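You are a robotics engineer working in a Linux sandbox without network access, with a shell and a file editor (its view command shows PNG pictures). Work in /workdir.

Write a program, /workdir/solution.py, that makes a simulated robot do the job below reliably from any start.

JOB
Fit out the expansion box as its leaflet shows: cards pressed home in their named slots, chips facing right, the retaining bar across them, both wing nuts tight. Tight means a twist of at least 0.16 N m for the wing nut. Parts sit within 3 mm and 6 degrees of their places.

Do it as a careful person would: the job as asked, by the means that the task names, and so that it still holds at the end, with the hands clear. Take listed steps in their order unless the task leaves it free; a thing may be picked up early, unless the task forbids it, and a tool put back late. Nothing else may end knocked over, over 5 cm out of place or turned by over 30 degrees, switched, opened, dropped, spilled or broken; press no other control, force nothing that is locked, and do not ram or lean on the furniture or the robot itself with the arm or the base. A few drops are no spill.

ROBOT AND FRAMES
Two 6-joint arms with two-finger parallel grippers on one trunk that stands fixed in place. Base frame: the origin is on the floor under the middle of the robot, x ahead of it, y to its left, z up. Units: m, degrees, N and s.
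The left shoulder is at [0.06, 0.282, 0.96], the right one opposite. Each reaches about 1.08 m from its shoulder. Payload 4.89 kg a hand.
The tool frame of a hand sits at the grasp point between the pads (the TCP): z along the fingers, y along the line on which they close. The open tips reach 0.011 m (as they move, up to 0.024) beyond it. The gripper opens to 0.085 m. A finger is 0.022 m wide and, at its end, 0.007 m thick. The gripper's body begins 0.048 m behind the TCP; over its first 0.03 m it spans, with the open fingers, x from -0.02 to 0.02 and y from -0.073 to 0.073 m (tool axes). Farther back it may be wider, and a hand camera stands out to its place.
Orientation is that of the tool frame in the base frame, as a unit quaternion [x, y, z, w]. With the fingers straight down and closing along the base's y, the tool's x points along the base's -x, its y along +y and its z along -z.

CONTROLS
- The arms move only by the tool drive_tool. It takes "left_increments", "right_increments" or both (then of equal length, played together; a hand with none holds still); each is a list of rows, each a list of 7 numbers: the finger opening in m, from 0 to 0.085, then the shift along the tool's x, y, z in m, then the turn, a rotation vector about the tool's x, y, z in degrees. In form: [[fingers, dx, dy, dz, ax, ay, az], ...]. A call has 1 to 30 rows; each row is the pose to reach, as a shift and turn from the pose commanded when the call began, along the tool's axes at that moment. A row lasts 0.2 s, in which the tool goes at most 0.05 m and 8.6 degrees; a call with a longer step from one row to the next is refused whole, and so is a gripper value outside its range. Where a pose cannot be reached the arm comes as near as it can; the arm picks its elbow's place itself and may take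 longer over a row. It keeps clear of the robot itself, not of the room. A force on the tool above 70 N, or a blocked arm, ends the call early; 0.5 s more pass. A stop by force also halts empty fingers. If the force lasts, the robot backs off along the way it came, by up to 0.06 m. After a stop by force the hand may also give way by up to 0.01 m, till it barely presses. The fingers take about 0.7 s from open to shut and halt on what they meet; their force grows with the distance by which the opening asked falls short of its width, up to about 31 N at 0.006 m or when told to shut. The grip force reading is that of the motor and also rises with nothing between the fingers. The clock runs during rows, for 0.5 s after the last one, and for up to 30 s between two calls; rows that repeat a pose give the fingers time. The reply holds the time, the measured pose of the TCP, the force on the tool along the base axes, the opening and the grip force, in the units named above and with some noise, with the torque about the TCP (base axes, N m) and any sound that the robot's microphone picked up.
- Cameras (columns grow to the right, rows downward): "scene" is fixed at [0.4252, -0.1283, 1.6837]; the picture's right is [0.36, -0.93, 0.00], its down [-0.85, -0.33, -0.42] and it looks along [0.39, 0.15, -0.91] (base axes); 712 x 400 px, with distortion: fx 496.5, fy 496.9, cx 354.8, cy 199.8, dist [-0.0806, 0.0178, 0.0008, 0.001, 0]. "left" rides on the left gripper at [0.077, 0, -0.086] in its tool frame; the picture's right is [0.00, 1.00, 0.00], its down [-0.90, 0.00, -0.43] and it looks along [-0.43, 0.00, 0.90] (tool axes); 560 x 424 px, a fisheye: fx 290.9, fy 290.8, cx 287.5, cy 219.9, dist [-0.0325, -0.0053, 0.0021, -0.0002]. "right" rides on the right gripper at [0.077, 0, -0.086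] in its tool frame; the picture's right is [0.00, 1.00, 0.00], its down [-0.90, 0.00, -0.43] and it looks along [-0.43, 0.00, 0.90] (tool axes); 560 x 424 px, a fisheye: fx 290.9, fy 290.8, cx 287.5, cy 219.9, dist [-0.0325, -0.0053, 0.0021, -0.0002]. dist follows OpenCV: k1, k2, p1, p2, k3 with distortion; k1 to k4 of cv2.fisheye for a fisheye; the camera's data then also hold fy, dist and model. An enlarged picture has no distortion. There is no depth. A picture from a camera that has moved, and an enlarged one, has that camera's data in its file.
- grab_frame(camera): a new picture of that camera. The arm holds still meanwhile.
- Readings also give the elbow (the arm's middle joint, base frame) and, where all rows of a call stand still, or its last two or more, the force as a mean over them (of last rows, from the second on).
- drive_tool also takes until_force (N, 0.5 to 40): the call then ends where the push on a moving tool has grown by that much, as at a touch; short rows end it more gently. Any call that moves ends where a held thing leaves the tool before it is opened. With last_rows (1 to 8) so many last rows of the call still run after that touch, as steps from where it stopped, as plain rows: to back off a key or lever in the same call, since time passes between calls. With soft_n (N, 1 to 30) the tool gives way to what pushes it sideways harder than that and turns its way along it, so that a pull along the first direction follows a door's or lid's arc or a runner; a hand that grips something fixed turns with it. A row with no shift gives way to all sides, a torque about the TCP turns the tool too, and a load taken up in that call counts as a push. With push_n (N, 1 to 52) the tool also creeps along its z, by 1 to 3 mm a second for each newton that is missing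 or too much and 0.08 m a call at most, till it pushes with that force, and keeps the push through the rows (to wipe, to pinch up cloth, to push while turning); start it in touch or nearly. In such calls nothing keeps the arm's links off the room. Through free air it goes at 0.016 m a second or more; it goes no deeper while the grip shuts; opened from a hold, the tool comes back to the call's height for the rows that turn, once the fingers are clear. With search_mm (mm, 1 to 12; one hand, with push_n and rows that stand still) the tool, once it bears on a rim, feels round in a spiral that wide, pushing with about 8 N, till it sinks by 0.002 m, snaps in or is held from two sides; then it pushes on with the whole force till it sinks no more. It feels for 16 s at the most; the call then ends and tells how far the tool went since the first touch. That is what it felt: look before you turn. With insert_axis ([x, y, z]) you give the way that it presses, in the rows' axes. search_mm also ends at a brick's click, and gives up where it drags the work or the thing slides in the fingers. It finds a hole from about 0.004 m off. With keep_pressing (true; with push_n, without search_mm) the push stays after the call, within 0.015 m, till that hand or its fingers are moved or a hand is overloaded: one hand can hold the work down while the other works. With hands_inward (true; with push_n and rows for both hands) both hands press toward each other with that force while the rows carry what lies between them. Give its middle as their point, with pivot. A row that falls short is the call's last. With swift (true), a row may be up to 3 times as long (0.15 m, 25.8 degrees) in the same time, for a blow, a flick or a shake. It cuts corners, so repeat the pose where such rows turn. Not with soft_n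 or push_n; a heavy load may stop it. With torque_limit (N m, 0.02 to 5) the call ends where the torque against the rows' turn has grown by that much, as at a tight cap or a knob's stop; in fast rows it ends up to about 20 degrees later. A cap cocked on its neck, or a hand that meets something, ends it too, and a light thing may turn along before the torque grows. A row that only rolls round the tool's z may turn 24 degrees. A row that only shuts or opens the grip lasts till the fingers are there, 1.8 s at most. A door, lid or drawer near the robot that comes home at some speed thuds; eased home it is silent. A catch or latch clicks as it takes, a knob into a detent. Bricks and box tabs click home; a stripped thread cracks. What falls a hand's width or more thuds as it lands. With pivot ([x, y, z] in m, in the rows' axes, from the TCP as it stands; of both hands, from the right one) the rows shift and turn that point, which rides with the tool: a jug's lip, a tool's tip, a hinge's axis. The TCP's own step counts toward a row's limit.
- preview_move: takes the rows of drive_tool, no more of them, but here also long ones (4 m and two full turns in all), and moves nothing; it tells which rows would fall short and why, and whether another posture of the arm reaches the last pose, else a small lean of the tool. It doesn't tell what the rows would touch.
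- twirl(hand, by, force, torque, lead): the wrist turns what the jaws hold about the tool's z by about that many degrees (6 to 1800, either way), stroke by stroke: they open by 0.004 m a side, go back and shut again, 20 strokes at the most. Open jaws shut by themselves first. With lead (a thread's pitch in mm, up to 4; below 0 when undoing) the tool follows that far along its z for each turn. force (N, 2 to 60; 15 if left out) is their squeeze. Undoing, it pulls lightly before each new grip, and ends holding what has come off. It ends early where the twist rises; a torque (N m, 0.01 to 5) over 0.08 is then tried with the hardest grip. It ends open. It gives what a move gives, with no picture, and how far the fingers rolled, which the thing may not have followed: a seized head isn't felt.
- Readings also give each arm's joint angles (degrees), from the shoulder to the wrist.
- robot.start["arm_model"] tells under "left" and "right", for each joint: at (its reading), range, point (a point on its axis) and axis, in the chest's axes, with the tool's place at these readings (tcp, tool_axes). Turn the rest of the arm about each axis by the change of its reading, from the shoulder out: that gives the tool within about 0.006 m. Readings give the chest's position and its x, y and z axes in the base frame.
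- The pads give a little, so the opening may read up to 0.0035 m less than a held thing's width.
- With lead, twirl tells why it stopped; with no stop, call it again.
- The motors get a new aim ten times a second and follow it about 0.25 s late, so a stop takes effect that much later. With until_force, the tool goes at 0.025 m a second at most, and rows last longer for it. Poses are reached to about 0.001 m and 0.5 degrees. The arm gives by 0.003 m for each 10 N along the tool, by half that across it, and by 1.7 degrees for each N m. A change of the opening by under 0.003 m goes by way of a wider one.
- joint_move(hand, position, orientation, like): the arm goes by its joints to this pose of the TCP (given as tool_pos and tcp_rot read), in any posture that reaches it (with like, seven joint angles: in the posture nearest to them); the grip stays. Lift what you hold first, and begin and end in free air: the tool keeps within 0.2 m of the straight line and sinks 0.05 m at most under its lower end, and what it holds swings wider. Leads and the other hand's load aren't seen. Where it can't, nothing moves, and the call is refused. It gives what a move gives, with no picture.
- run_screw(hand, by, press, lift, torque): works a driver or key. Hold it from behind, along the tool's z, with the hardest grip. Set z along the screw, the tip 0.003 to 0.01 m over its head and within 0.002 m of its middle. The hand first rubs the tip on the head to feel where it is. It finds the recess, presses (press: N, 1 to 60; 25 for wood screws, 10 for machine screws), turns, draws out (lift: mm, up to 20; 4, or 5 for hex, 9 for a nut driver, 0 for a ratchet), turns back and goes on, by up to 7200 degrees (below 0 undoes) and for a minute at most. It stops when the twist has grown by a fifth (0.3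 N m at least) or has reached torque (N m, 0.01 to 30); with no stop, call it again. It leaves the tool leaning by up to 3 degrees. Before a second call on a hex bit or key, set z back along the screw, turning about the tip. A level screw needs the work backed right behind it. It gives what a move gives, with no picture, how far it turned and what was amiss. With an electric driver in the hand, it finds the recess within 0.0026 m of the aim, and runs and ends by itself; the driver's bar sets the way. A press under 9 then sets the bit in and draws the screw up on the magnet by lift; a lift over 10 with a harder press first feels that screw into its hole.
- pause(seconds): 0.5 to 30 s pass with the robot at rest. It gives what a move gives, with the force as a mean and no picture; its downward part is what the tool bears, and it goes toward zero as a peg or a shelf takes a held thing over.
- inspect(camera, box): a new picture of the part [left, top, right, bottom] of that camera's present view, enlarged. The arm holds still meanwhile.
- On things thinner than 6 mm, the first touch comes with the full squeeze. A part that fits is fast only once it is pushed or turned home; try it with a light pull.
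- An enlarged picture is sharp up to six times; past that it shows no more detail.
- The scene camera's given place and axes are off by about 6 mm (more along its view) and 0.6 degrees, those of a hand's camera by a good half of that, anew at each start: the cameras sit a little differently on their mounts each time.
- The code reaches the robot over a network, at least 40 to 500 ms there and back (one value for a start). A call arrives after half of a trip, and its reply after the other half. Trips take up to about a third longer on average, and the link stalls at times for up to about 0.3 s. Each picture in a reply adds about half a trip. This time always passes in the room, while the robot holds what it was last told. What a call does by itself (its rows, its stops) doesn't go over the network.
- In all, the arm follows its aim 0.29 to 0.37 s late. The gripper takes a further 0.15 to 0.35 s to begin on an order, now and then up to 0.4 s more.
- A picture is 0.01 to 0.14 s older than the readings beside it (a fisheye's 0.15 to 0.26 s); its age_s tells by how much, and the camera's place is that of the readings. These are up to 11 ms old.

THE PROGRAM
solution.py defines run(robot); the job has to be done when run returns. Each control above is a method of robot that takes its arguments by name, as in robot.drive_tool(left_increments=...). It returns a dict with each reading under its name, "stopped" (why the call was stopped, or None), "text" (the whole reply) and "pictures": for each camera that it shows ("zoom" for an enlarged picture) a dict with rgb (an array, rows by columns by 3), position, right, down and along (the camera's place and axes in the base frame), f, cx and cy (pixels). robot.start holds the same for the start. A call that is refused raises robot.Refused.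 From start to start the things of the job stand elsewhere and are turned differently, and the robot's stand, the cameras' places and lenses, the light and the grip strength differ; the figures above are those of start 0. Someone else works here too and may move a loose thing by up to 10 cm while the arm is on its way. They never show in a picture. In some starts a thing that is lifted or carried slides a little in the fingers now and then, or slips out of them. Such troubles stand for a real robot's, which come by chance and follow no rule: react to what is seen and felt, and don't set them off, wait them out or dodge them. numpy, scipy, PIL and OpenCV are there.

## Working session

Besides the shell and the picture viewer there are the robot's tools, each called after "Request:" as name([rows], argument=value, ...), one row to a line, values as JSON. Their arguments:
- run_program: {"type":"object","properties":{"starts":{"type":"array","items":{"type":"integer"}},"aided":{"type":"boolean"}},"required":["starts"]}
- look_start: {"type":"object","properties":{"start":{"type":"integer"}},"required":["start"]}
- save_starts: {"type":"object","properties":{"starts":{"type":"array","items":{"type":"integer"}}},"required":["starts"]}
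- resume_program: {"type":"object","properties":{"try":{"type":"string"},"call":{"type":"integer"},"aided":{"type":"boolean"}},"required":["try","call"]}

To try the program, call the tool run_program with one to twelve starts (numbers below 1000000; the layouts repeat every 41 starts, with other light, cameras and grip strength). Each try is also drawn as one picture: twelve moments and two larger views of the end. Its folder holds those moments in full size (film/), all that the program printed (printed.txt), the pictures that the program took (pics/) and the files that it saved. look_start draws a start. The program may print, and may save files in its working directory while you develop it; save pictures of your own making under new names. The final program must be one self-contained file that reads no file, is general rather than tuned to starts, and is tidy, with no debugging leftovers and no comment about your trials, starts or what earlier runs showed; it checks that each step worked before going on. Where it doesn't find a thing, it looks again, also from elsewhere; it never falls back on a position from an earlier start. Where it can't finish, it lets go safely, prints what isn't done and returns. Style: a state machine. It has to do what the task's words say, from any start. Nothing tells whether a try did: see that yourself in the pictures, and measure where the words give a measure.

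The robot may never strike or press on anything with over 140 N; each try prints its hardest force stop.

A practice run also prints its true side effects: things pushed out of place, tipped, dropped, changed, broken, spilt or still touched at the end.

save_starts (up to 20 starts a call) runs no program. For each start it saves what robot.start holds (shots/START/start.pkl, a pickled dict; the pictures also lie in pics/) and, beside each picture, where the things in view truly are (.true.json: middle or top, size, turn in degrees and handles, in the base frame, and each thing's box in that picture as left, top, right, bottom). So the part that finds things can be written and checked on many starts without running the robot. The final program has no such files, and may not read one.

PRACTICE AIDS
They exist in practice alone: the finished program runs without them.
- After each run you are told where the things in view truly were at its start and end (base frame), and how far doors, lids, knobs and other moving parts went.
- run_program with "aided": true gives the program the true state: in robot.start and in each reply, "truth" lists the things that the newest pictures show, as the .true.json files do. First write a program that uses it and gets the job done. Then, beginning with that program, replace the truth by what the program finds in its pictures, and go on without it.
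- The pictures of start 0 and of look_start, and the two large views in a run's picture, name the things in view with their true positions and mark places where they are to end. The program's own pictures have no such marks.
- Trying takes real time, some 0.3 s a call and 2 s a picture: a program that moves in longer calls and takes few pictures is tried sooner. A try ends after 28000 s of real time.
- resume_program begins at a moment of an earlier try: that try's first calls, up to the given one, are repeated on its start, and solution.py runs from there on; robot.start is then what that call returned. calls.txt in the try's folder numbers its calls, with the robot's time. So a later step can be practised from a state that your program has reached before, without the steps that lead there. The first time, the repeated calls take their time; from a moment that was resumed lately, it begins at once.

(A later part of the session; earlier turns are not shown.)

```bash
cd /workdir/dev; cat src/d_arm.py src/e_vision.py
```

```text
# ------------------------------------------------------------------------------- arm and camera

class Trouble(Exception):
    """A step did not work out; the state machine looks again and repeats it."""


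class Arm:
    """One arm with its gripper and camera. aim is the pose last commanded, tool the one measured."""

    def __init__(self, robot, name):
        self.robot, self.name, self.side = robot, name, SIDES[name]
        self.shoulder = SHOULDER * (1, -self.side, 1)
        self.partner = None     # the other arm
        self.lens = robot.start["pictures"][name]
        self.mount, self.balance, self.calibrated = CAMERA_MOUNT, np.float32([0.9, 0.96, 1.16]), False
        self.heard = ""
        self.note(robot.start)
        self.aim, self.opening, self.still = self.tool, min(self.width, WIDE_OPEN), True
        self.load = None        # the part in the fingers
        self.grasp = None       # how it was taken
        self.held = None        # its pose in the tool's frame
        self.slipped = False    # there was a sign that it has left the fingers

    def note(self, reply):
        self.tool = pose(reply[f"{self.name}_tool_pos"])
        self.tool[:3, :3] = Rotation.from_quat(reply[f"{self.name}_tcp_rot"]).as_matrix()
        self.width = reply[f"{self.name}_grip_width"]
        self.force = np.array(reply.get(f"{self.name}_mean force", reply[f"{self.name}_contact_force"]))
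        self.moment = np.array(reply[f"{self.name}_moment"])
        self.heard += " ".join(line for line in reply["text"].splitlines() if line.startswith("heard"))

    def posture(self, tool):
        return posture(self.side, tool)

    def cargo(self):
        """Points on what the hand holds, in the tool's frame."""
        return put(self.held, self.load.shape.points) if self.load else NO_POINTS

    def hold(self):
        """The grasp as it has turned out."""
        return replace(self.grasp, tool=inv(self.held))

    def has_lost_hold(self):
        """Shut fingers are enough to tell, unless they held a mere board."""
        return self.width < 0.001 and (self.slipped or self.grasp.width > 0.007)

    def drive(self, tools, **options):
        """Runs through poses, one to a row. Returns whether a touch or a twist ended it early."""
        while tools:
            steps = [inv(self.aim) @ tool for tool in tools[:30]]
            steps = list(itertools.takewhile(lambda step: norm(turn_of(step)) < 170, steps))
            rows = [[float(v) for v in (self.opening, *step[:3, 3], *turn_of(step))] for step in steps]
            reply = self.robot.drive_tool(**{f"{self.name}_increments": rows}, **options)
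            self.note(reply)
            self.aim, tools, self.still = tools[len(rows) - 1], tools[len(rows):], False
            miss = inv(self.aim) @ self.tool
            short = "short by" in reply["text"] and (norm(miss[:3, 3]) > 0.004 or norm(turn_of(miss)) > 2.5)
            if reply["stopped"] or short:
                self.aim = self.tool
            self.slipped = "held thing left" in str(reply["stopped"])
            if self.load and (self.slipped or self.has_lost_hold()):
                raise Trouble(f"the {self.load.name} slipped out of the {self.name} hand")
            if reply["stopped"] and options:
                return True
            if reply["stopped"] or short:
                raise Trouble(f"the {self.name} arm: {reply['stopped'] or 'a move fell short'}")
        return False

    def move(self, *goals, step=0.04, rest=2, **options):
        """Goes straight from pose to pose, then stands still for some rows."""
        tools = [self.aim]
        for goal in goals:
            start = tools[-1]
            change = inv(start) @ goal
            count = int(np.ceil(max(norm(change[:3, 3]) / step, norm(turn_of(change)) / 8) - 1e-6))
            tools += [between(start, goal, (k + 1) / count) for k in range(count)]
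        return self.drive(tools[1:] + [goals[-1]] * rest, **options)

    def shift(self, shift, **options):
        return self.move(shifted(self.aim, shift), **options)

    def feel(self, shift, force=4.0, step=0.004):
        """Moves by a shift unless something bars the way; a passing jolt does not count."""
        goal = shifted(self.aim, shift)
        for _ in range(5):
            before = self.tool[:3, 3]
            if not self.move(goal, step=step, rest=0, until_force=force):
                return True
            if (self.tool[:3, 3] - before) @ shift < 0.001 * norm(shift):
                break
        return False

    def roll(self, angle, goal=None, **options):
        """Turns about the tool's z, by any angle, and ends at a goal close to that if there is one."""
        angles = np.linspace(0, angle, int(abs(angle) / 18) + 2)[1:]
        tools = [self.aim @ level((0, 0, 0), part) for part in angles]
        if goal is not None:
            tools += [between(tools[-1], goal, 0.5), goal]
        return self.drive(tools, **options)

    def come_to_rest(self):
        """Waits in free air until the tool stands still."""
        if not self.still:
            for _ in range(4):
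                before = self.tool
                self.wait()
                if norm((self.tool - before)[:3, 3]) < 0.0005:
                    break
            self.aim, self.still = self.tool, True

    def settle(self, goal, point):
        """Brings the measured pose to a goal, judged at a point of the tool's frame."""
        for _ in range(4):
            self.come_to_rest()
            error = put(goal, point) - put(self.tool, point)
            if norm(error[:2]) < 0.0004 and abs(error[2]) < 0.001 and norm(turn_of(goal @ inv(self.tool))) < 0.5:
                return
            self.move(goal, rest=1)

    def grip(self, opening):
        self.opening = opening
        self.drive([self.aim])

    def wait(self, seconds=0.5):
        self.note(self.robot.pause(seconds=seconds))

    def whole_view(self):
        self.come_to_rest()
        return View(self, self.robot.grab_frame(camera=self.name)["pictures"][self.name])

    def view(self, points, margin=0.01):
        """An enlarged picture that takes in the points."""
        self.come_to_rest()
        local = put(inv(self.tool @ self.mount), points)
        pixels = project(self.lens, local)
        size = np.array(self.lens["rgb"].shape[1::-1])
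        half = np.ptp(pixels, axis=0).max() / 2 + margin * self.lens["f"] / norm(local, axis=1).min()
        half = np.clip(half, 40, 190)
        middle = np.clip((pixels.min(0) + pixels.max(0)) / 2, half, size - half)
        box = [int(v) for v in (*(middle - half), *(middle + half))]
        return View(self, self.robot.inspect(camera=self.name, box=box)["pictures"]["zoom"])


# ------------------------------------------------------------------------------------- pictures

def fisheye_radius(lens, angle):
    return angle * (1 + sum(k * angle ** (2 * i + 2) for i, k in enumerate(lens["dist"])))


def project(lens, points):
    """Pixel places of points given in a camera's frame."""
    if lens.get("model") == "fisheye":
        radius = np.maximum(np.hypot(points[..., :1], points[..., 1:2]), 1e-9)
        flat = points[..., :2] * fisheye_radius(lens, np.arctan2(radius, points[..., 2:])) / radius
    else:
        flat = points[..., :2] / np.maximum(points[..., 2:], 1e-6)
    return flat * np.float32([lens["f"], lens.get("fy", lens["f"])]) + np.float32([lens["cx"], lens["cy"]]) - 0.5


def likeness(tints, colour, palest=0.7):
    """From 0 to 1: how well tints match a colour, which may be somewhat paler or deeper."""
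    colour = np.float32(colour)
    depth = np.clip((tints * colour).sum(-1) / (colour * colour).sum(-1), palest, 1.4)
    return np.exp(-((tints - depth[..., None] * colour) ** 2).sum(-1) / 0.05 ** 2)


class View:
    """A picture from a hand's camera, with the pose of that hand."""

    def __init__(self, arm, picture):
        self.arm, self.lens = arm, picture
        self.image = cv2.GaussianBlur(picture["rgb"].astype(np.float32) * arm.balance, (0, 0), 0.7)
        self.size = np.array(self.image.shape[1::-1])
        axes = np.array([picture["right"], picture["down"], picture["along"]]).T
        self.tool = pose(arm.tool[:3, 3])
        self.tool[:3, :3] = Rotation.from_matrix(axes @ CAMERA_MOUNT[:3, :3].T).as_matrix()
        self.hands = [(owner.tool, hand_solids(owner.width)) for owner in (arm, arm.partner)]

    @property
    def camera(self):
        return self.tool @ self.arm.mount

    @property
    def eye(self):
        return self.camera[:3, 3]

    @cached_property
    def tints(self):
        return (self.image + 3) / (self.image + 3).sum(2, keepdims=True) - np.float32(1 / 3)

    @cached_property
    def faintest(self):
        """The least rise in level from pixel to pixel that stands out of the grain."""
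        return max(1.2, 2.2 * np.median(norm(np.diff(self.image, axis=0), axis=2)))

    @cached_property
    def edge_gaps(self):
        """For each of eight directions, how far every pixel is from an edge that runs that way."""
        smooth = cv2.GaussianBlur(self.image, (0, 0), 0.8)
        dx, dy = (cv2.Sobel(smooth, cv2.CV_32F, *order) for order in ((1, 0), (0, 1)))
        edges = cv2.Canny(dx.astype(np.int16), dy.astype(np.int16), 5 * self.faintest, 9 * self.faintest,
                          L2gradient=True) > 0
        runs = np.arctan2((2 * dx * dy).sum(2), (dx * dx - dy * dy).sum(2)) * 4 / np.pi + 4
        return np.stack([cv2.distanceTransform(np.uint8(~(edges & ((runs - k + 0.9) % 8 < 1.8))), cv2.DIST_L2, 3)
                         for k in range(8)])

    def pixels(self, points):
        return project(self.lens, put(inv(self.camera), points))

    def rays(self, pixels):
        """Directions in which pixels look."""
        lens = self.lens
        flat = (pixels + 0.5 - (lens["cx"], lens["cy"])) / (lens["f"], lens.get("fy", lens["f"]))
        radius = np.maximum(norm(flat, axis=1, keepdims=True), 1e-9)
        angle = np.arctan(radius)
        if lens.get("model") == "fisheye":
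            angles = np.linspace(0, 1.5, 200)
            angle = np.interp(radius, fisheye_radius(lens, angles), angles)
        return np.c_[flat / radius * np.sin(angle), np.cos(angle)] @ self.camera[:3, :3].T

    def at_height(self, pixels, height):
        rays = self.rays(pixels)
        return self.eye + rays * (height - self.eye[2]) / np.minimum(rays[:, 2:], -1e-3)

    def colours(self, pixels):
        """The picture at an array of pixel places with two leading axes."""
        return cv2.remap(self.image, pixels.astype(np.float32), None, cv2.INTER_LINEAR,
                         borderMode=cv2.BORDER_REPLICATE)

    def index(self, pixels):
        """Rows and columns of the nearest pixels."""
        return tuple(np.clip(pixels[..., k] + 0.5, 0, self.size[k] - 1).astype(np.int32) for k in (1, 0))

    def inside(self, pixels):
        return ((pixels > 3) & (pixels < self.size - 4)).all(-1)

    def shows(self, points, blockers=()):
        seen = self.inside(self.pixels(points))
        for frame, solids in [*self.hands, *blockers]:
            local = inv(frame)
            seen &= ~hidden(put(local, self.eye), put(local, points), solids)
        return seen

    def match(self, points, colours, blockers):
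        """For those of the points that are in sight, how well they show their colours."""
        return likeness(self.tints[self.index(self.pixels(points))], colours, 0.5)[self.shows(points, blockers)]


# --------------------------------------------------------------------------------- fitting models

def misfit(view, edges, spots, places, tolerance):
    """For each of many poses, from 0 to 1: how far the picture is from showing the edges and colours."""
    local = (inv(view.camera) @ places).astype(np.float32)
    turns, shifts = local[:, :3, :3].transpose(0, 2, 1), local[:, None, :3, 3]
    costs = []
    if len(edges):
        edges = edges[::len(edges) // 110 + 1].astype(np.float32)
        points = edges[:, 0] @ turns + shifts
        pixels = project(view.lens, points)
        run = project(view.lens, points + 0.001 * edges[:, 1] @ turns) - pixels
        ways = np.round(np.arctan2(run[..., 1], run[..., 0]) * 8 / np.pi).astype(np.int32) % 8
        eyes = -(turns @ local[:, :3, 3:])[..., 0]
        facing = np.maximum(*(eyes @ edges[:, k].T - (edges[:, 0] * edges[:, k]).sum(1) for k in (2, 3))) > 0
        limit = np.maximum(tolerance * view.lens["f"] / norm(shifts, axis=2), 2)
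        gaps = np.minimum(view.edge_gaps[(ways, *view.index(pixels))] / limit, 1)
        costs.append((np.where(view.inside(pixels), gaps, 0.7) * facing).sum(1) / np.maximum(facing.sum(1), 1))
    if len(spots):
        pixels = project(view.lens, spots[:, 0].astype(np.float32) @ turns + shifts)
        match = likeness(view.tints[view.index(pixels)], spots[:, 1], 0.5)
        costs.append(1 - (match * view.inside(pixels)).mean(1))
    return np.mean(costs, axis=0) if costs else np.ones(len(places))


def scatter(places, spread, count, generator):
    """So many poses near the given ones. A spread is three shifts and three turns, in the pose's frame."""
    offsets = generator.uniform(-1, 1, (count, 6)) * spread
    steps = np.tile(np.eye(4), (count, 1, 1))
    steps[:, :3, :3] = Rotation.from_rotvec(offsets[:, 3:], degrees=True).as_matrix()
    steps[:, :3, 3] = offsets[:, :3]
    return places[np.arange(count) % len(places)] @ steps


def narrow_down(sights, places, spread, tolerance, rounds=3):
    """Keeps the poses that fit best and tries new ones ever closer to them. A sight is a view with
    the edges and spots to look for in it. Returns the poses, best first, and their misfits."""
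    generator = np.random.default_rng(0)
    for step in range(rounds + 1):
        costs = np.mean([misfit(*sight, places, tolerance) for sight in sights], axis=0)
        best = np.argsort(costs)[:30]
        if step == rounds:
            return places[best], costs[best]
        places = np.concatenate([places[best], scatter(places[best], spread, 1200, generator)])
        spread, tolerance = np.multiply(spread, 0.5), max(0.6 * tolerance, 0.001)


def visible(view, model, place, blockers):
    """The model's edge samples that a view should show."""
    edges = model.edges
    sight = put(inv(place), view.eye) - edges[:, 0]
    sight /= norm(sight, axis=1, keepdims=True)
    facing = (edges[:, 2:] * sight[:, None]).sum(2).max(1) > 0.02
    across = np.abs((edges[:, 1] * sight).sum(1)) < 0.997
    return edges[facing & across & view.shows(put(place, edges[:, 0]), [(place, model.solids), *blockers])]


def find_edges(view, edges, place, reach):
    """Looks across each edge sample for the edge in the picture. Returns a function that gives, for
    any pose, how far the samples that found one are from it, in metres."""
    points = put(place, edges[:, 0])
    pixels = view.pixels(points)
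    run = view.pixels(put(place, edges[:, 0] + 1e-4 * edges[:, 1])) - pixels
    run /= norm(run, axis=1, keepdims=True)
    across = run[:, ::-1] * (1, -1)
    scale = np.median(norm(points - view.eye, axis=1)) / view.lens["f"]
    reach = max(reach / scale, 1.5)
    steps = np.arange(-int(2 * reach) - 4, int(2 * reach) + 5) / 2
    lines = pixels[:, None] + steps[:, None] * across[:, None]
    profiles = np.mean([view.colours(lines + k * run[:, None]) for k in (-2, -1, 0, 1, 2)], axis=0)
    rise = norm(profiles[:, 4:] - profiles[:, :-4], axis=2) / 2
    before, here, after, steps = rise[:, :-2], rise[:, 1:-1], rise[:, 2:], steps[3:-3]
    peaks = (here >= before) & (here > after) & (here > view.faintest)
    choice = (peaks * np.sqrt(here) * np.exp(-(steps / reach) ** 2)).argmax(1)
    rows = np.flatnonzero(peaks.any(1))
    before, here, after = (a[rows, choice[rows]] for a in (before, here, after))
    offsets = steps[choice[rows]] + 0.25 * (before - after) / (before - 2 * here + after)
    found = (pixels[rows] * across[rows]).sum(1) + offsets
    return lambda at: ((view.pixels(put(at, edges[rows, 0])) * across[rows]).sum(1) - found) * scale


def adjust(errors, start, spread, width):
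    """Least squares for offsets that are expected within a spread; errors over the width count little."""
    spread = np.asarray(spread, float)
    shares = np.divide(start, spread, out=np.zeros(len(spread)), where=spread > 0)
    for _ in range(4):
        now = errors(shares * spread)
        slopes = np.array([errors((shares + 1e-3 * unit) * spread) - now for unit in np.eye(len(spread))]) / 1e-3
        weighted = slopes / (1 + (now / width) ** 2) * 8 / max(len(now), 1) / 0.0002 ** 2
        shares -= np.linalg.solve(weighted @ slopes.T + np.eye(len(spread)), weighted @ now + shares)
    return shares * spread


def locate(views, model, guess, spread, blockers=()):
    """The pose near a guess in which a model fits the views, and how far they bear it out, from 0 to 1."""
    def sights(place):
        found = [(view, visible(view, model, place, blockers),
                  model.spots[view.shows(put(place, model.spots[:, 0]), blockers)]) for view in views]
        return [sight for sight in found if len(sight[1]) > 10]

    def moved(offsets):
        return guess @ pose(offsets[:3], offsets[3:])

    def searched(start, scope, tolerance):
        places = scatter(start[None], scope, 2500, np.random.default_rng(0))
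        return narrow_down(sights(start), places, np.multiply(scope, 0.25), tolerance)[0][0] if sights(start) else start

    def refined(start):
        offsets = np.r_[(inv(guess) @ start)[:3, 3], turn_of(inv(guess) @ start)]
        for reach in (0.0014, 0.0009, 0.0007):
            seen = sights(moved(offsets))
            if not seen:
                return guess, 0.0
            gauges = [find_edges(view, edges, moved(offsets), reach) for view, edges, _ in seen]
            offsets = adjust(lambda o: np.concatenate([gauge(moved(o)) for gauge in gauges]), offsets, spread, reach / 3)
        place = moved(offsets)
        borne_out = sum((np.abs(gauge(place)) < 0.0005).sum() for gauge in gauges) / sum(len(sight[1]) for sight in seen)
        spots = put(place, model.spots[:, 0])
        match = np.concatenate([view.match(spots, model.spots[:, 1], blockers) for view in views])
        return place, borne_out * (min(match.mean() / 0.4, 1) if len(match) else 1)

    fits = [refined(guess), refined(searched(guess, spread, max(max(spread[:3]) / 3, 0.0015)))]
    if fits[1][1] < 0.95 and max(spread[:3]) > 0.004:
        fits.append(refined(searched(fits[1][0], np.minimum(spread, (0.004, 0.004, 0.004, 2, 2, 2)), 0.001)))
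    return max(fits, key=lambda fit: fit[1])


def bar_ends(views, place, blockers):
    """How far the views bear out a bar's ends and holes; its long edges alone fit along any straight line."""
    seen = [(view, visible(view, BAR_ENDS, place, blockers)) for view in views]
    found = sum((np.abs(find_edges(view, edges, place, 0.0007)(place)) < 0.0005).sum() for view, edges in seen if len(edges))
    return found / sum(max(len(edges), 24) for _, edges in seen)


def calibrate_camera(views, guess, blockers):
    """Finds how a hand's camera really sits, from views of the box. Returns the box's pose."""
    arm = views[0].arm
    fits = [(view, *locate([view], BOX, guess, (0.012, 0.012, 0.012, 1, 1, 3), blockers)) for view in views]
    fits = [(view, place) for view, place, share in fits if share > BOX.trust]
    if len(fits) < 4:
        raise Trouble(f"the {arm.name} camera does not see the box well enough")

    def errors(offsets):
        arm.mount = CAMERA_MOUNT @ pose(offsets[6:9], offsets[9:])
        return np.concatenate([gauge(guess @ level(offsets[:3], offsets[5])) for gauge in gauges])

    offsets, spread = np.zeros(12), (0.05, 0.05, 0.05, 0, 0, 10, 0.02, 0.02, 0.02, 3, 3, 3)
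    for width in (0.01, 0.0004, 0.0002):
        gauges = [find_edges(view, visible(view, BOX, place, blockers), place, 0.0008) for view, place in fits]
        offsets = adjust(errors, offsets, spread, width)
        left, box = np.median(np.abs(errors(offsets))), guess @ level(offsets[:3], offsets[5])
        fits = [(view, box) for view, _ in fits]
    if left > 0.0004:
        raise Trouble(f"the views of the {arm.name} camera do not agree")
    return box
```

```bash
cd /workdir/dev; cat src/f_find.py src/f_loose.py src/g_moves.py
```

```text
# --------------------------------------------------------------------------------- finding things

def places_at(points, yaws, rest=np.eye(4)):
    """A pose, turned by each of the yaws and set at each of the points."""
    places = np.tile([level((0, 0, 0), yaw) @ rest for yaw in yaws], (len(points), 1, 1, 1))
    places[:, :, :3, 3] += np.reshape(points, (-1, 1, 3))
    return places.reshape(-1, 4, 4)


def seeds(view, colour, height, spacing, blockers=()):
    """Points at a height, spaced on a grid, where the view shows a colour."""
    rows, columns = np.nonzero(likeness(view.tints, colour, 0.6) > 0.55)
    points = view.at_height(np.c_[columns, rows], height)
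    points = points[norm(points - view.eye, axis=1) < 0.9]
    points = points[np.unique(np.round(points[:, :2] / spacing) @ (1, 10000), return_index=True)[1]]
    return points[view.shows(points, blockers)] if len(points) else points


def hunt(view, model, places, spread, count=3):
    """Of many poses, the few that fit best and lie apart, each refined. Returns (misfit, pose), best first."""
    tolerance = 1.5 * spread[0]
    if len(model.spots):
        places = places[np.argsort(misfit(view, (), model.spots, places, tolerance))[:6000]]
    costs = misfit(view, model.edges, model.spots, places, tolerance)
    found = []
    while len(found) < count and len(places):
        near = norm(places[:, :3, 3] - places[costs.argmin(), :3, 3], axis=1) < 0.02
        best, fits = narrow_down([(view, model.edges, model.spots)], places[near], spread, tolerance)
        found.append((fits[0], best[0]))
        places, costs = places[~near], costs[~near]
    return sorted(found, key=lambda option: option[0])


def hunt_box(view):
    points = seeds(view, GREEN, TABLE_HEIGHT + MAIN_BOARD, 0.006)
    places = places_at(points, range(0, 360, 5), pose((0.018, 0, -MAIN_BOARD)))
    return hunt(view, BOX, places, (0.004, 0.004, 0.004, 0, 0, 3))


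def hunt_card(view, card, table, blockers):
    points = seeds(view, card.spots[0, 1], table + CARD_IN_HOLDER, 0.004, blockers)
    return hunt(view, card, places_at(points, range(0, 180, 6), pose((0.0045, 0, 0))), (0.003, 0.003, 0.001, 0, 0, 3))


def hunt_bar(view, bar, table, blockers):
    flanks = patch(WOOD, np.linspace(-0.12, 0.12, 9), (-0.02, 0.02), -BAR_THICKNESS)
    points = seeds(view, STEEL, table + BAR_ON_REST, 0.007, blockers)
    return hunt(view, replace(bar, spots=np.concatenate([bar.spots, flanks])), places_at(points, range(0, 180, 3)),
                (0.004, 0.004, 0.001, 0, 0, 1.5), 2)


def hunt_specks(view, table, blockers):
    """Small steel things on the wood. Returns (misfit, pose) like the other hunts, but with no turn."""
    steel = np.uint8(likeness(view.tints, STEEL, 0.6) > 0.45)
    count, labels, _, middles = cv2.connectedComponentsWithStats(cv2.dilate(steel, np.ones((5, 5))))
    areas = np.bincount(labels[steel > 0], minlength=count)
    found = []
    for point, area in zip(view.at_height(middles[1:], table + HUB_HEIGHT), areas[1:]):
        area = area * (norm(point - view.eye) / view.lens["f"]) ** 2
        if 1e-5 < area < 5e-4 and norm(point - view.eye) < 0.8 and view.shows(point[None], blockers)[0]:
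            wood = view.match(point + [0.026 * direction(yaw) for yaw in range(0, 360, 15)], WOOD, ())
            found.append((1 - wood.sum() / 24 * min(area / 6e-5, 1), pose(point - UP * HUB_HEIGHT)))
    return sorted(found, key=lambda option: option[0])[:4]


def hunt_nut(view, nut, point):
    grid = [point + (x, y, 0) for x, y in itertools.product(np.linspace(-0.018, 0.018, 19), repeat=2)]
    return hunt(view, nut, places_at(grid, range(0, 180, 10)), (0.0012, 0.0012, 0, 0, 0, 5), 1)


def triangulate(views):
    """Points in space for the corners that the first view shares with the others."""
    greys = [cv2.cvtColor(view.lens["rgb"], cv2.COLOR_RGB2GRAY) for view in views]
    tracks = [cv2.goodFeaturesToTrack(greys[0], 2000, 0.005, 4)[:, 0]]
    rough = views[0].eye + 0.45 * views[0].rays(tracks[0])
    for view, grey in zip(views[1:], greys[1:]):
        tracks.append(cv2.calcOpticalFlowPyrLK(greys[0], grey, tracks[0], np.float32(view.pixels(rough)),
                                               winSize=(13, 13), maxLevel=2, flags=cv2.OPTFLOW_USE_INITIAL_FLOW)[0])
    rays = [view.rays(track) for view, track in zip(views, tracks)]
    across = [np.eye(3) - ray[:, :, None] * ray[:, None] for ray in rays]
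    points = (inv(sum(across) + 1e-9 * np.eye(3)) @ sum(a @ view.eye for a, view in zip(across, views))[..., None])[..., 0]
    misses = np.max([norm(view.pixels(points) - track, axis=1) for view, track in zip(views, tracks)], axis=0)
    return points[(misses < 0.7) & views[0].shows(points)]


def find_leaflet(views, box):
    """The leaflet's pose (origin under its middle, z up, y away from the robot), its half width, and
    its top edge (how far back, how high); None if the views show no board that stands up."""
    points = triangulate(views) - box[:3, 3]
    points = points[(norm(points[:, :2], axis=1) < 0.48) & (points[:, 2] > 0.04) & (points[:, 2] < 0.5)]
    if len(points) < 40:
        return None
    trios = points[np.random.default_rng(0).integers(len(points), size=(3, 1000))]
    normals = np.cross(trios[1] - trios[0], trios[2] - trios[0])
    normals /= norm(normals, axis=1, keepdims=True) + 1e-12
    near = (np.abs(((points[:, None] - trios[0]) * normals).sum(2)) < 0.008) & (np.abs(normals[:, 2]) < 0.7) \
        & (norm(normals, axis=1) > 0.5)
    board = points[near[:, near.sum(0).argmax()]]
    if len(board) < 40 or np.ptp(board[:, 2]) < 0.1:
        return None
    normal = np.linalg.svd(board - board.mean(0), full_matrices=False)[2][2]
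    frame = level((0, 0, 0), heading(normal * np.sign(normal @ direction(heading(box[:3, 3])))) - 90)
    x, y, z = put(inv(frame), board).T
    slope, foot = np.polyfit(z, y, 1)
    left, right = np.sort(x)[[1, -2]]
    top = np.sort(z)[-2] + 0.012
    return pose(box[:3, 3]) @ frame @ pose(((left + right) / 2, foot, 0)), (right - left) / 2 + 0.015, slope * top, top


def find_back_edge(views, leaflet, blockers):
    """The middle of the table's back edge, as a pose with y away from the robot; None if it is not seen."""
    xs, ys = np.arange(-0.6, 0.6, 0.01), np.arange(0.02, 0.2, 0.002)
    grid, marks = put(leaflet, patch(WOOD, xs, ys, 0)[:, 0]), []
    for view in views:
        warmth = view.tints[view.index(view.pixels(grid))] @ (1, 0, -1)
        for x, row in zip(xs, np.where(view.shows(grid, blockers), warmth, np.nan).reshape(len(xs), -1)):
            fall = np.nan_to_num(np.convolve(row, np.repeat((-1, 1), 8) / 8, "valid"))
            marks += [(x, ys[fall.argmax() + 8])] * int(fall.max() > 0.08)
    if len(marks) < 30:
        return None
    x, y = np.transpose(marks)
    slope, offset = max(itertools.product(np.linspace(-0.1, 0.1, 41), ys),
                        key=lambda line: np.exp(-((y - line[0] * x - line[1]) / 0.004) ** 2).sum())
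    return leaflet @ level((0, offset, 0), np.degrees(slope))


def white_balance(views, box):
    """Gains that turn the cream of the box's ledge white."""
    ledge = put(box, patch(STEEL, (-0.108, -0.1, 0.1, 0.108), (-0.074, -0.068), RIM)[:, 0])
    cream = np.median(np.vstack([view.colours(view.pixels(ledge)[None])[0][view.shows(ledge)] for view in views]), 0)
    return np.float32(cream.mean() / cream)


def chip_side(views, place, blockers):
    """Above 0 where the chips of a card face its +x, below 0 where they face away: they make a face busy."""
    votes = 0.0
    for view in views:
        eye = put(inv(place), view.eye) + 0.04 * UP
        face = put(place, [(np.sign(eye[0]) * 0.001, y, z) for y in np.linspace(-0.042, 0.042, 40)
                           for z in np.linspace(-0.06, -0.022, 20)])
        pixels, seen = view.pixels(face), view.shows(face, [(place, CARD_SOLIDS), *blockers])
        levels = np.where(seen, np.log(view.colours(pixels[None])[0].sum(1) + 10), np.nan).reshape(40, 20)
        steps = np.abs(np.r_[np.diff(levels, axis=0).ravel(), np.diff(levels, axis=1).ravel()])
        if abs(eye[0]) > 0.18 * norm(eye) and np.isfinite(steps).sum() > 300:
            edgy = max((view.edge_gaps.min(0)[view.index(pixels[seen])] < 1.5).mean(), 0.1)
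            votes += np.sign(eye[0]) * (np.log(np.nanpercentile(steps, 75) / 0.11) + np.log(edgy / 0.23))
    return votes


# ------------------------------------------------------------------------- finding what has fallen

class Clue:
    """What a view says about where a part of some colour may be, given the things that are known.
    Of those, look-alikes may show that colour themselves."""

    def __init__(self, view, colour, things, lookalikes):
        self.view = view
        rows, columns = np.mgrid[2:view.size[1]:4, 2:view.size[0]:4]
        rays = view.rays(np.c_[columns.ravel(), rows.ravel()])
        self.depth, lookalike = (
            cv2.resize(np.min([entry(put(inv(frame), view.eye), rays @ frame[:3, :3], solids)
                               for frame, solids in group], axis=0).reshape(rows.shape),
                       tuple(view.size), interpolation=cv2.INTER_NEAREST)
            for group in ([*view.hands, *things, *lookalikes], lookalikes))
        if colour == STEEL:
            sure = np.zeros(self.depth.shape, bool)
            likely = (likeness(view.tints, STEEL, 0.6) > 0.45) & (view.image.mean(2) > 0.55 * np.median(view.image))
        else:
            hue = np.divide(colour, norm(colour))
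            strength = view.tints @ hue * (view.tints @ hue > 0.79 * norm(view.tints, axis=2))
            sure, likely = (cv2.morphologyEx(np.uint8(cv2.medianBlur(np.float32(strength), 5) > least), cv2.MORPH_CLOSE, np.ones((15, 15))) > 0
                            for least in (1.0 * norm(colour), max(0.4 * norm(colour), 1.75 * hue @ WOOD)))
        self.support = np.float32(np.where(sure | likely & (lookalike > self.depth), 1, np.where(likely, 0.1, -0.6)))

    def blobs(self, area):
        """Where the colour shows on at least a tenth of an area: points on what is behind, the nearest in size first."""
        mask = cv2.morphologyEx(np.uint8((self.support == 1) & (self.depth > 0.17) & (self.depth < 0.8)),
                                cv2.MORPH_OPEN, np.ones((3, 3)))
        count, labels = cv2.connectedComponents(cv2.dilate(mask, np.ones((15, 15))))
        found = []
        for label in range(1, count):
            rows, columns = np.nonzero((labels == label) & (mask > 0))
            depth = np.percentile(self.depth[rows, columns], 20)
            share = len(rows) * (depth / self.view.lens["f"]) ** 2 / area
            if 0.1 < share < 3:
                ray = self.view.rays(np.array([[columns.mean(), rows.mean()]]))[0]
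                found.append((abs(np.log(share / 0.7)), self.view.eye + depth * ray))
        return [point for _, point in sorted(found, key=lambda option: option[0])]

    def backing(self, points):
        """Up to 1 where points (in the camera's frame) show the colour, 0 where hidden, else below 0."""
        pixels = project(self.view.lens, points)
        index = self.view.index(pixels)
        return self.support[index] * (self.view.inside(pixels) & (norm(points, axis=-1) < self.depth[index] + 0.003))

    def cover(self, grains, places):
        """For each of many poses, the solid angle that it accounts for, less that which speaks against it."""
        local = (inv(self.view.camera) @ places).astype(np.float32)
        points = np.float32(grains[:, 0]) @ local[:, :3, :3].transpose(0, 2, 1) + local[:, None, :3, 3]
        middles = points.mean(1, keepdims=True)
        sights = np.abs(middles @ local[:, :3, :3])[:, 0] / norm(middles, axis=2) ** 3
        return (self.backing(points) * (sights @ grains[:, 1].T)).sum(1)


def hunt_loose(clues, shape, point, reach):
    """Poses near a point, turned any way, that account for what the clues show; the best first."""
    generator = np.random.default_rng(0)
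    size, back = shape.radius, pose(-shape.middle)
    points = point + generator.uniform(-reach, reach, (60000, 3))
    points = points[np.argsort(-sum(clue.backing(put(inv(clue.view.camera), points)) for clue in clues))[:1500]]
    places = np.tile(np.eye(4), (24000, 1, 1))
    places[:, :3, :3] = Rotation.random(len(places), random_state=0).as_matrix()
    places[:, :3, 3] = np.resize(points, (len(places), 3))

    def worth(places, tolerance=None):
        total = sum(clue.cover(shape.grains, places @ back) * norm(point - clue.view.eye) ** 2 for clue in clues) / shape.area
        return total - sum(misfit(clue.view, shape.loose.edges, (), places @ back, tolerance) for clue in clues if tolerance)

    def apart(places, worths, count):
        marks, kept = 0.7 * size * places[:, :3, :3] + places[:, :3, 3:], []
        for k in np.argsort(-worths)[:2000]:
            if len(kept) < count and (np.abs(marks[kept] - marks[k]).max((1, 2)) > 0.12 * size).all():
                kept.append(k)
        return places[kept]

    places = apart(places, worth(places), 300)
    for step, (count, brood) in enumerate(((200, 16), (100, 20), (50, 30), (12, 40), (30, 40), (20, 50), (10, 70), (5, 90))):
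        if step == 4:
            places = np.concatenate([places @ pose(turn=turn) for turn in 180 * np.vstack([np.zeros(3), np.eye(3)])])
        turn = (20, 14, 9, 6, 8, 5, 3, 1.5)[step]
        spread = (*np.radians(turn) * np.maximum(shape.half, min(size, 0.04)), turn, turn, turn)
        young = np.concatenate([places, scatter(places, spread, brood * len(places), generator)])
        worths = worth(young, 0.003 if step >= 4 else None).reshape(-1, len(places))
        places = apart(young[worths.argmax(0) * len(places) + np.arange(len(places))], worths.max(0), count)
    return places @ back


def locate_loose(clues, shape, point, blockers, table):
    """The best fit of a part that lies anyhow near a point: how far the views bear it out, and its pose."""
    views = [clue.view for clue in clues]

    def rated(guess):
        spread = (*np.maximum(shape.half / 12, 0.003), *[0.2 / shape.radius + 1] * 3)
        place, share = locate(views, shape.loose, guess, spread, blockers)
        points = put(place, shape.points)
        cover = np.mean([clue.cover(shape.grains, place[None])[0] * norm(point - clue.view.eye) ** 2 for clue in clues])
        if cover < 0.06 * shape.area or points[:, 2].min() < table - 0.004:
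            return 0.0, place
        if shape is CARD:
            share += 0.03 * np.clip(chip_side(views, place, blockers), -2, 2)
        if shape is BAR:
            share = min(share, 0.2 + bar_ends(views, place, blockers))
        return share, place

    options = [rated(guess) for guess in hunt_loose(clues, shape, point, shape.radius + 0.02)]
    best = max(options, key=lambda option: option[0])[1]
    options += [rated(best @ level((0, 0, 0), yaw)) for yaw in (0, 180)]
    share, place = max(options, key=lambda option: option[0])
    if shape is BAR and tilt(place) > 90:
        place = place @ pose((0, 0, -BAR_THICKNESS), (180, 0, 0))
    return share, place


# -------------------------------------------------------------------------------- getting about

LEAST_SLACK = 0.008


class Workplace:
    """What stands where, and how the arms get about in it."""

    def __init__(self, robot):
        self.arms = [Arm(robot, name) for name in SIDES]
        self.arms[0].partner, self.arms[1].partner = self.arms[::-1]
        self.arm = self.arms[0]         # the one at work; the other is parked
        self.parts = parts_in_order()
        self.box = None
        self.wall = None                # origin on the table's back edge, x to the right along it
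        self.backdrop = []              # pose and solids of the leaflet and the wall
        self.stands = []                # pose and solids of the card holder and the bar's rest

    @property
    def table(self):
        return TABLE_HEIGHT if self.box is None else self.box[2, 3]

    def standing(self, but=None):
        """Pose and solids of the box, the stands and the parts that lie somewhere."""
        things = [] if self.box is None else [(self.box, BOX_SOLIDS), *self.stands]
        for part in self.parts:
            place = self.box @ part.seat if part.seated else part.pose
            if place is not None and part is not but and all(arm.load is not part for arm in self.arms):
                things.append((place, part.shape.solids))
        return things

    def obstacles(self, but=None):
        return np.vstack([put(place, shell(solids)) for place, solids in [*self.standing(but), (self.box, TUB_SOLIDS)]])

    def room(self, arm, tool, opening, cargo=NO_POINTS):
        """How far hand, cargo (points in the tool's frame), wrist and forearm are from the leaflet and the wall."""
        bodies = (put(tool, np.vstack([hand_points(opening), cargo])), 0), (arm.posture(tool).links, LINK_RADIUS)
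        return min((distance(put(inv(frame), points), solids, 0.05 + radius) - radius
                    for frame, solids in self.backdrop for points, radius in bodies), default=np.inf)

    def raised(self, arm, tool, opening, cargo=NO_POINTS):
        """The pose, lifted until wrist, hand and cargo pass over everything low."""
        top = max([place[2, 3] + (solids * place[2, :3]).max(1).sum(1).max() for place, solids in self.standing()],
                  default=self.table + 0.3)
        top += 0.012 + 0.01 * bool(len(cargo)) + 0.03 * any(part.lost is not None for part in self.parts)
        lowest = min(put(tool, np.vstack([hand_points(opening), cargo]))[:, 2].min(),
                     arm.posture(tool).links[:, 2].min() - LINK_RADIUS)
        return shifted(tool, UP * max(0, top - lowest))

    def within_reach(self, arm, tool, slack=0.03, room=0.035, cargo=NO_POINTS):
        """The pose, moved from or toward the shoulder until the arm can take it, clear of the backdrop."""
        step = 0.008 * direction(heading(tool[:3, 3] - arm.shoulder))
        for _ in range(70):
            if not arm.posture(tool).folded:
                break
            tool = shifted(tool, step)
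        for _ in range(70):
            if arm.posture(tool).slack >= slack and self.room(arm, tool, arm.opening, cargo) >= room \
                    or arm.posture(shifted(tool, -step)).folded:
                break
            tool = shifted(tool, -step)
        return tool

    def travel(self, arm, goal, opening=None):
        """Up, across and down to a pose; the wrist turns the way that keeps it within its range."""
        cargo = arm.cargo()
        wide = max(arm.width, opening or 0)
        start, end = self.raised(arm, arm.aim, wide, cargo), self.raised(arm, goal, wide, cargo)
        before, after = arm.posture(start), arm.posture(end)
        yaw = (after.swing - after.roll) - (before.swing - before.roll)
        unwound = turned(end, end[:3, 3], -yaw * UP)
        way = []
        for share in np.linspace(0, 1, int(max(norm(end[:3, 3] - start[:3, 3]) / 0.035, abs(yaw) / 7.5)) + 2):
            tool = between(start, unwound, share)
            tool = self.raised(arm, turned(tool, tool[:3, 3], share * yaw * UP), wide, cargo)
            way.append(self.within_reach(arm, tool, cargo=cargo))
        start, end = (self.within_reach(arm, tool, LEAST_SLACK / 2, 0) for tool in (start, end))
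        if opening is not None:
            if norm(start - arm.aim) > 0.005:
                arm.move(start, rest=0)
            arm.opening = opening
        arm.move(start, *way, end, goal)

    def park(self, arm):
        """Out of the other arm's way, with the camera on the box."""
        middle = np.array([1.0, 0, 0]) if self.box is None else self.box[:3, 3]
        points = [arm.shoulder + 0.44 * direction(swing * arm.side) + 0.16 * UP for swing in range(0, 121, 15)]
        point = next(point for point in points if norm((point - middle)[:2]) > 0.42
                     and arm.side * (heading(point) - heading(middle)) > 25)
        place = tool_pose(point, heading(middle - point), 25)
        if norm(place - arm.aim) > 0.03:
            self.travel(arm, place, None if arm.load else WIDE_OPEN)

    def use(self, arm):
        if arm is not self.arm:
            self.park(self.arm)
            self.arm = arm
        return arm

    def nearest_arm(self, point):
        return min(self.arms, key=lambda arm: norm(point - arm.shoulder) - 0.12 * (arm is self.arm))

    def look_at(self, arm, point, away, turn=0.0, lean=0, aside=0.0):
        """Aims a hand's camera at a point from so far away, as nearly as reach and room allow."""
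        yaw = heading(point - arm.shoulder) + turn
        for lean in range(lean, lean - 45, -4):
            back = np.radians(lean + 18)
            eye = point + away * (np.cos(back) * UP - np.sin(back) * direction(yaw)) + aside * direction(yaw + 90)
            tool = tool_pose(eye, yaw, lean) @ pose(-CAMERA_MOUNT[:3, 3])
            if not arm.posture(tool).folded and (eye - arm.shoulder) @ direction(yaw) > 0.25:
                break
        self.travel(arm, self.within_reach(arm, self.raised(arm, tool, WIDE_OPEN, arm.cargo())),
                    None if arm.load else WIDE_OPEN)
```

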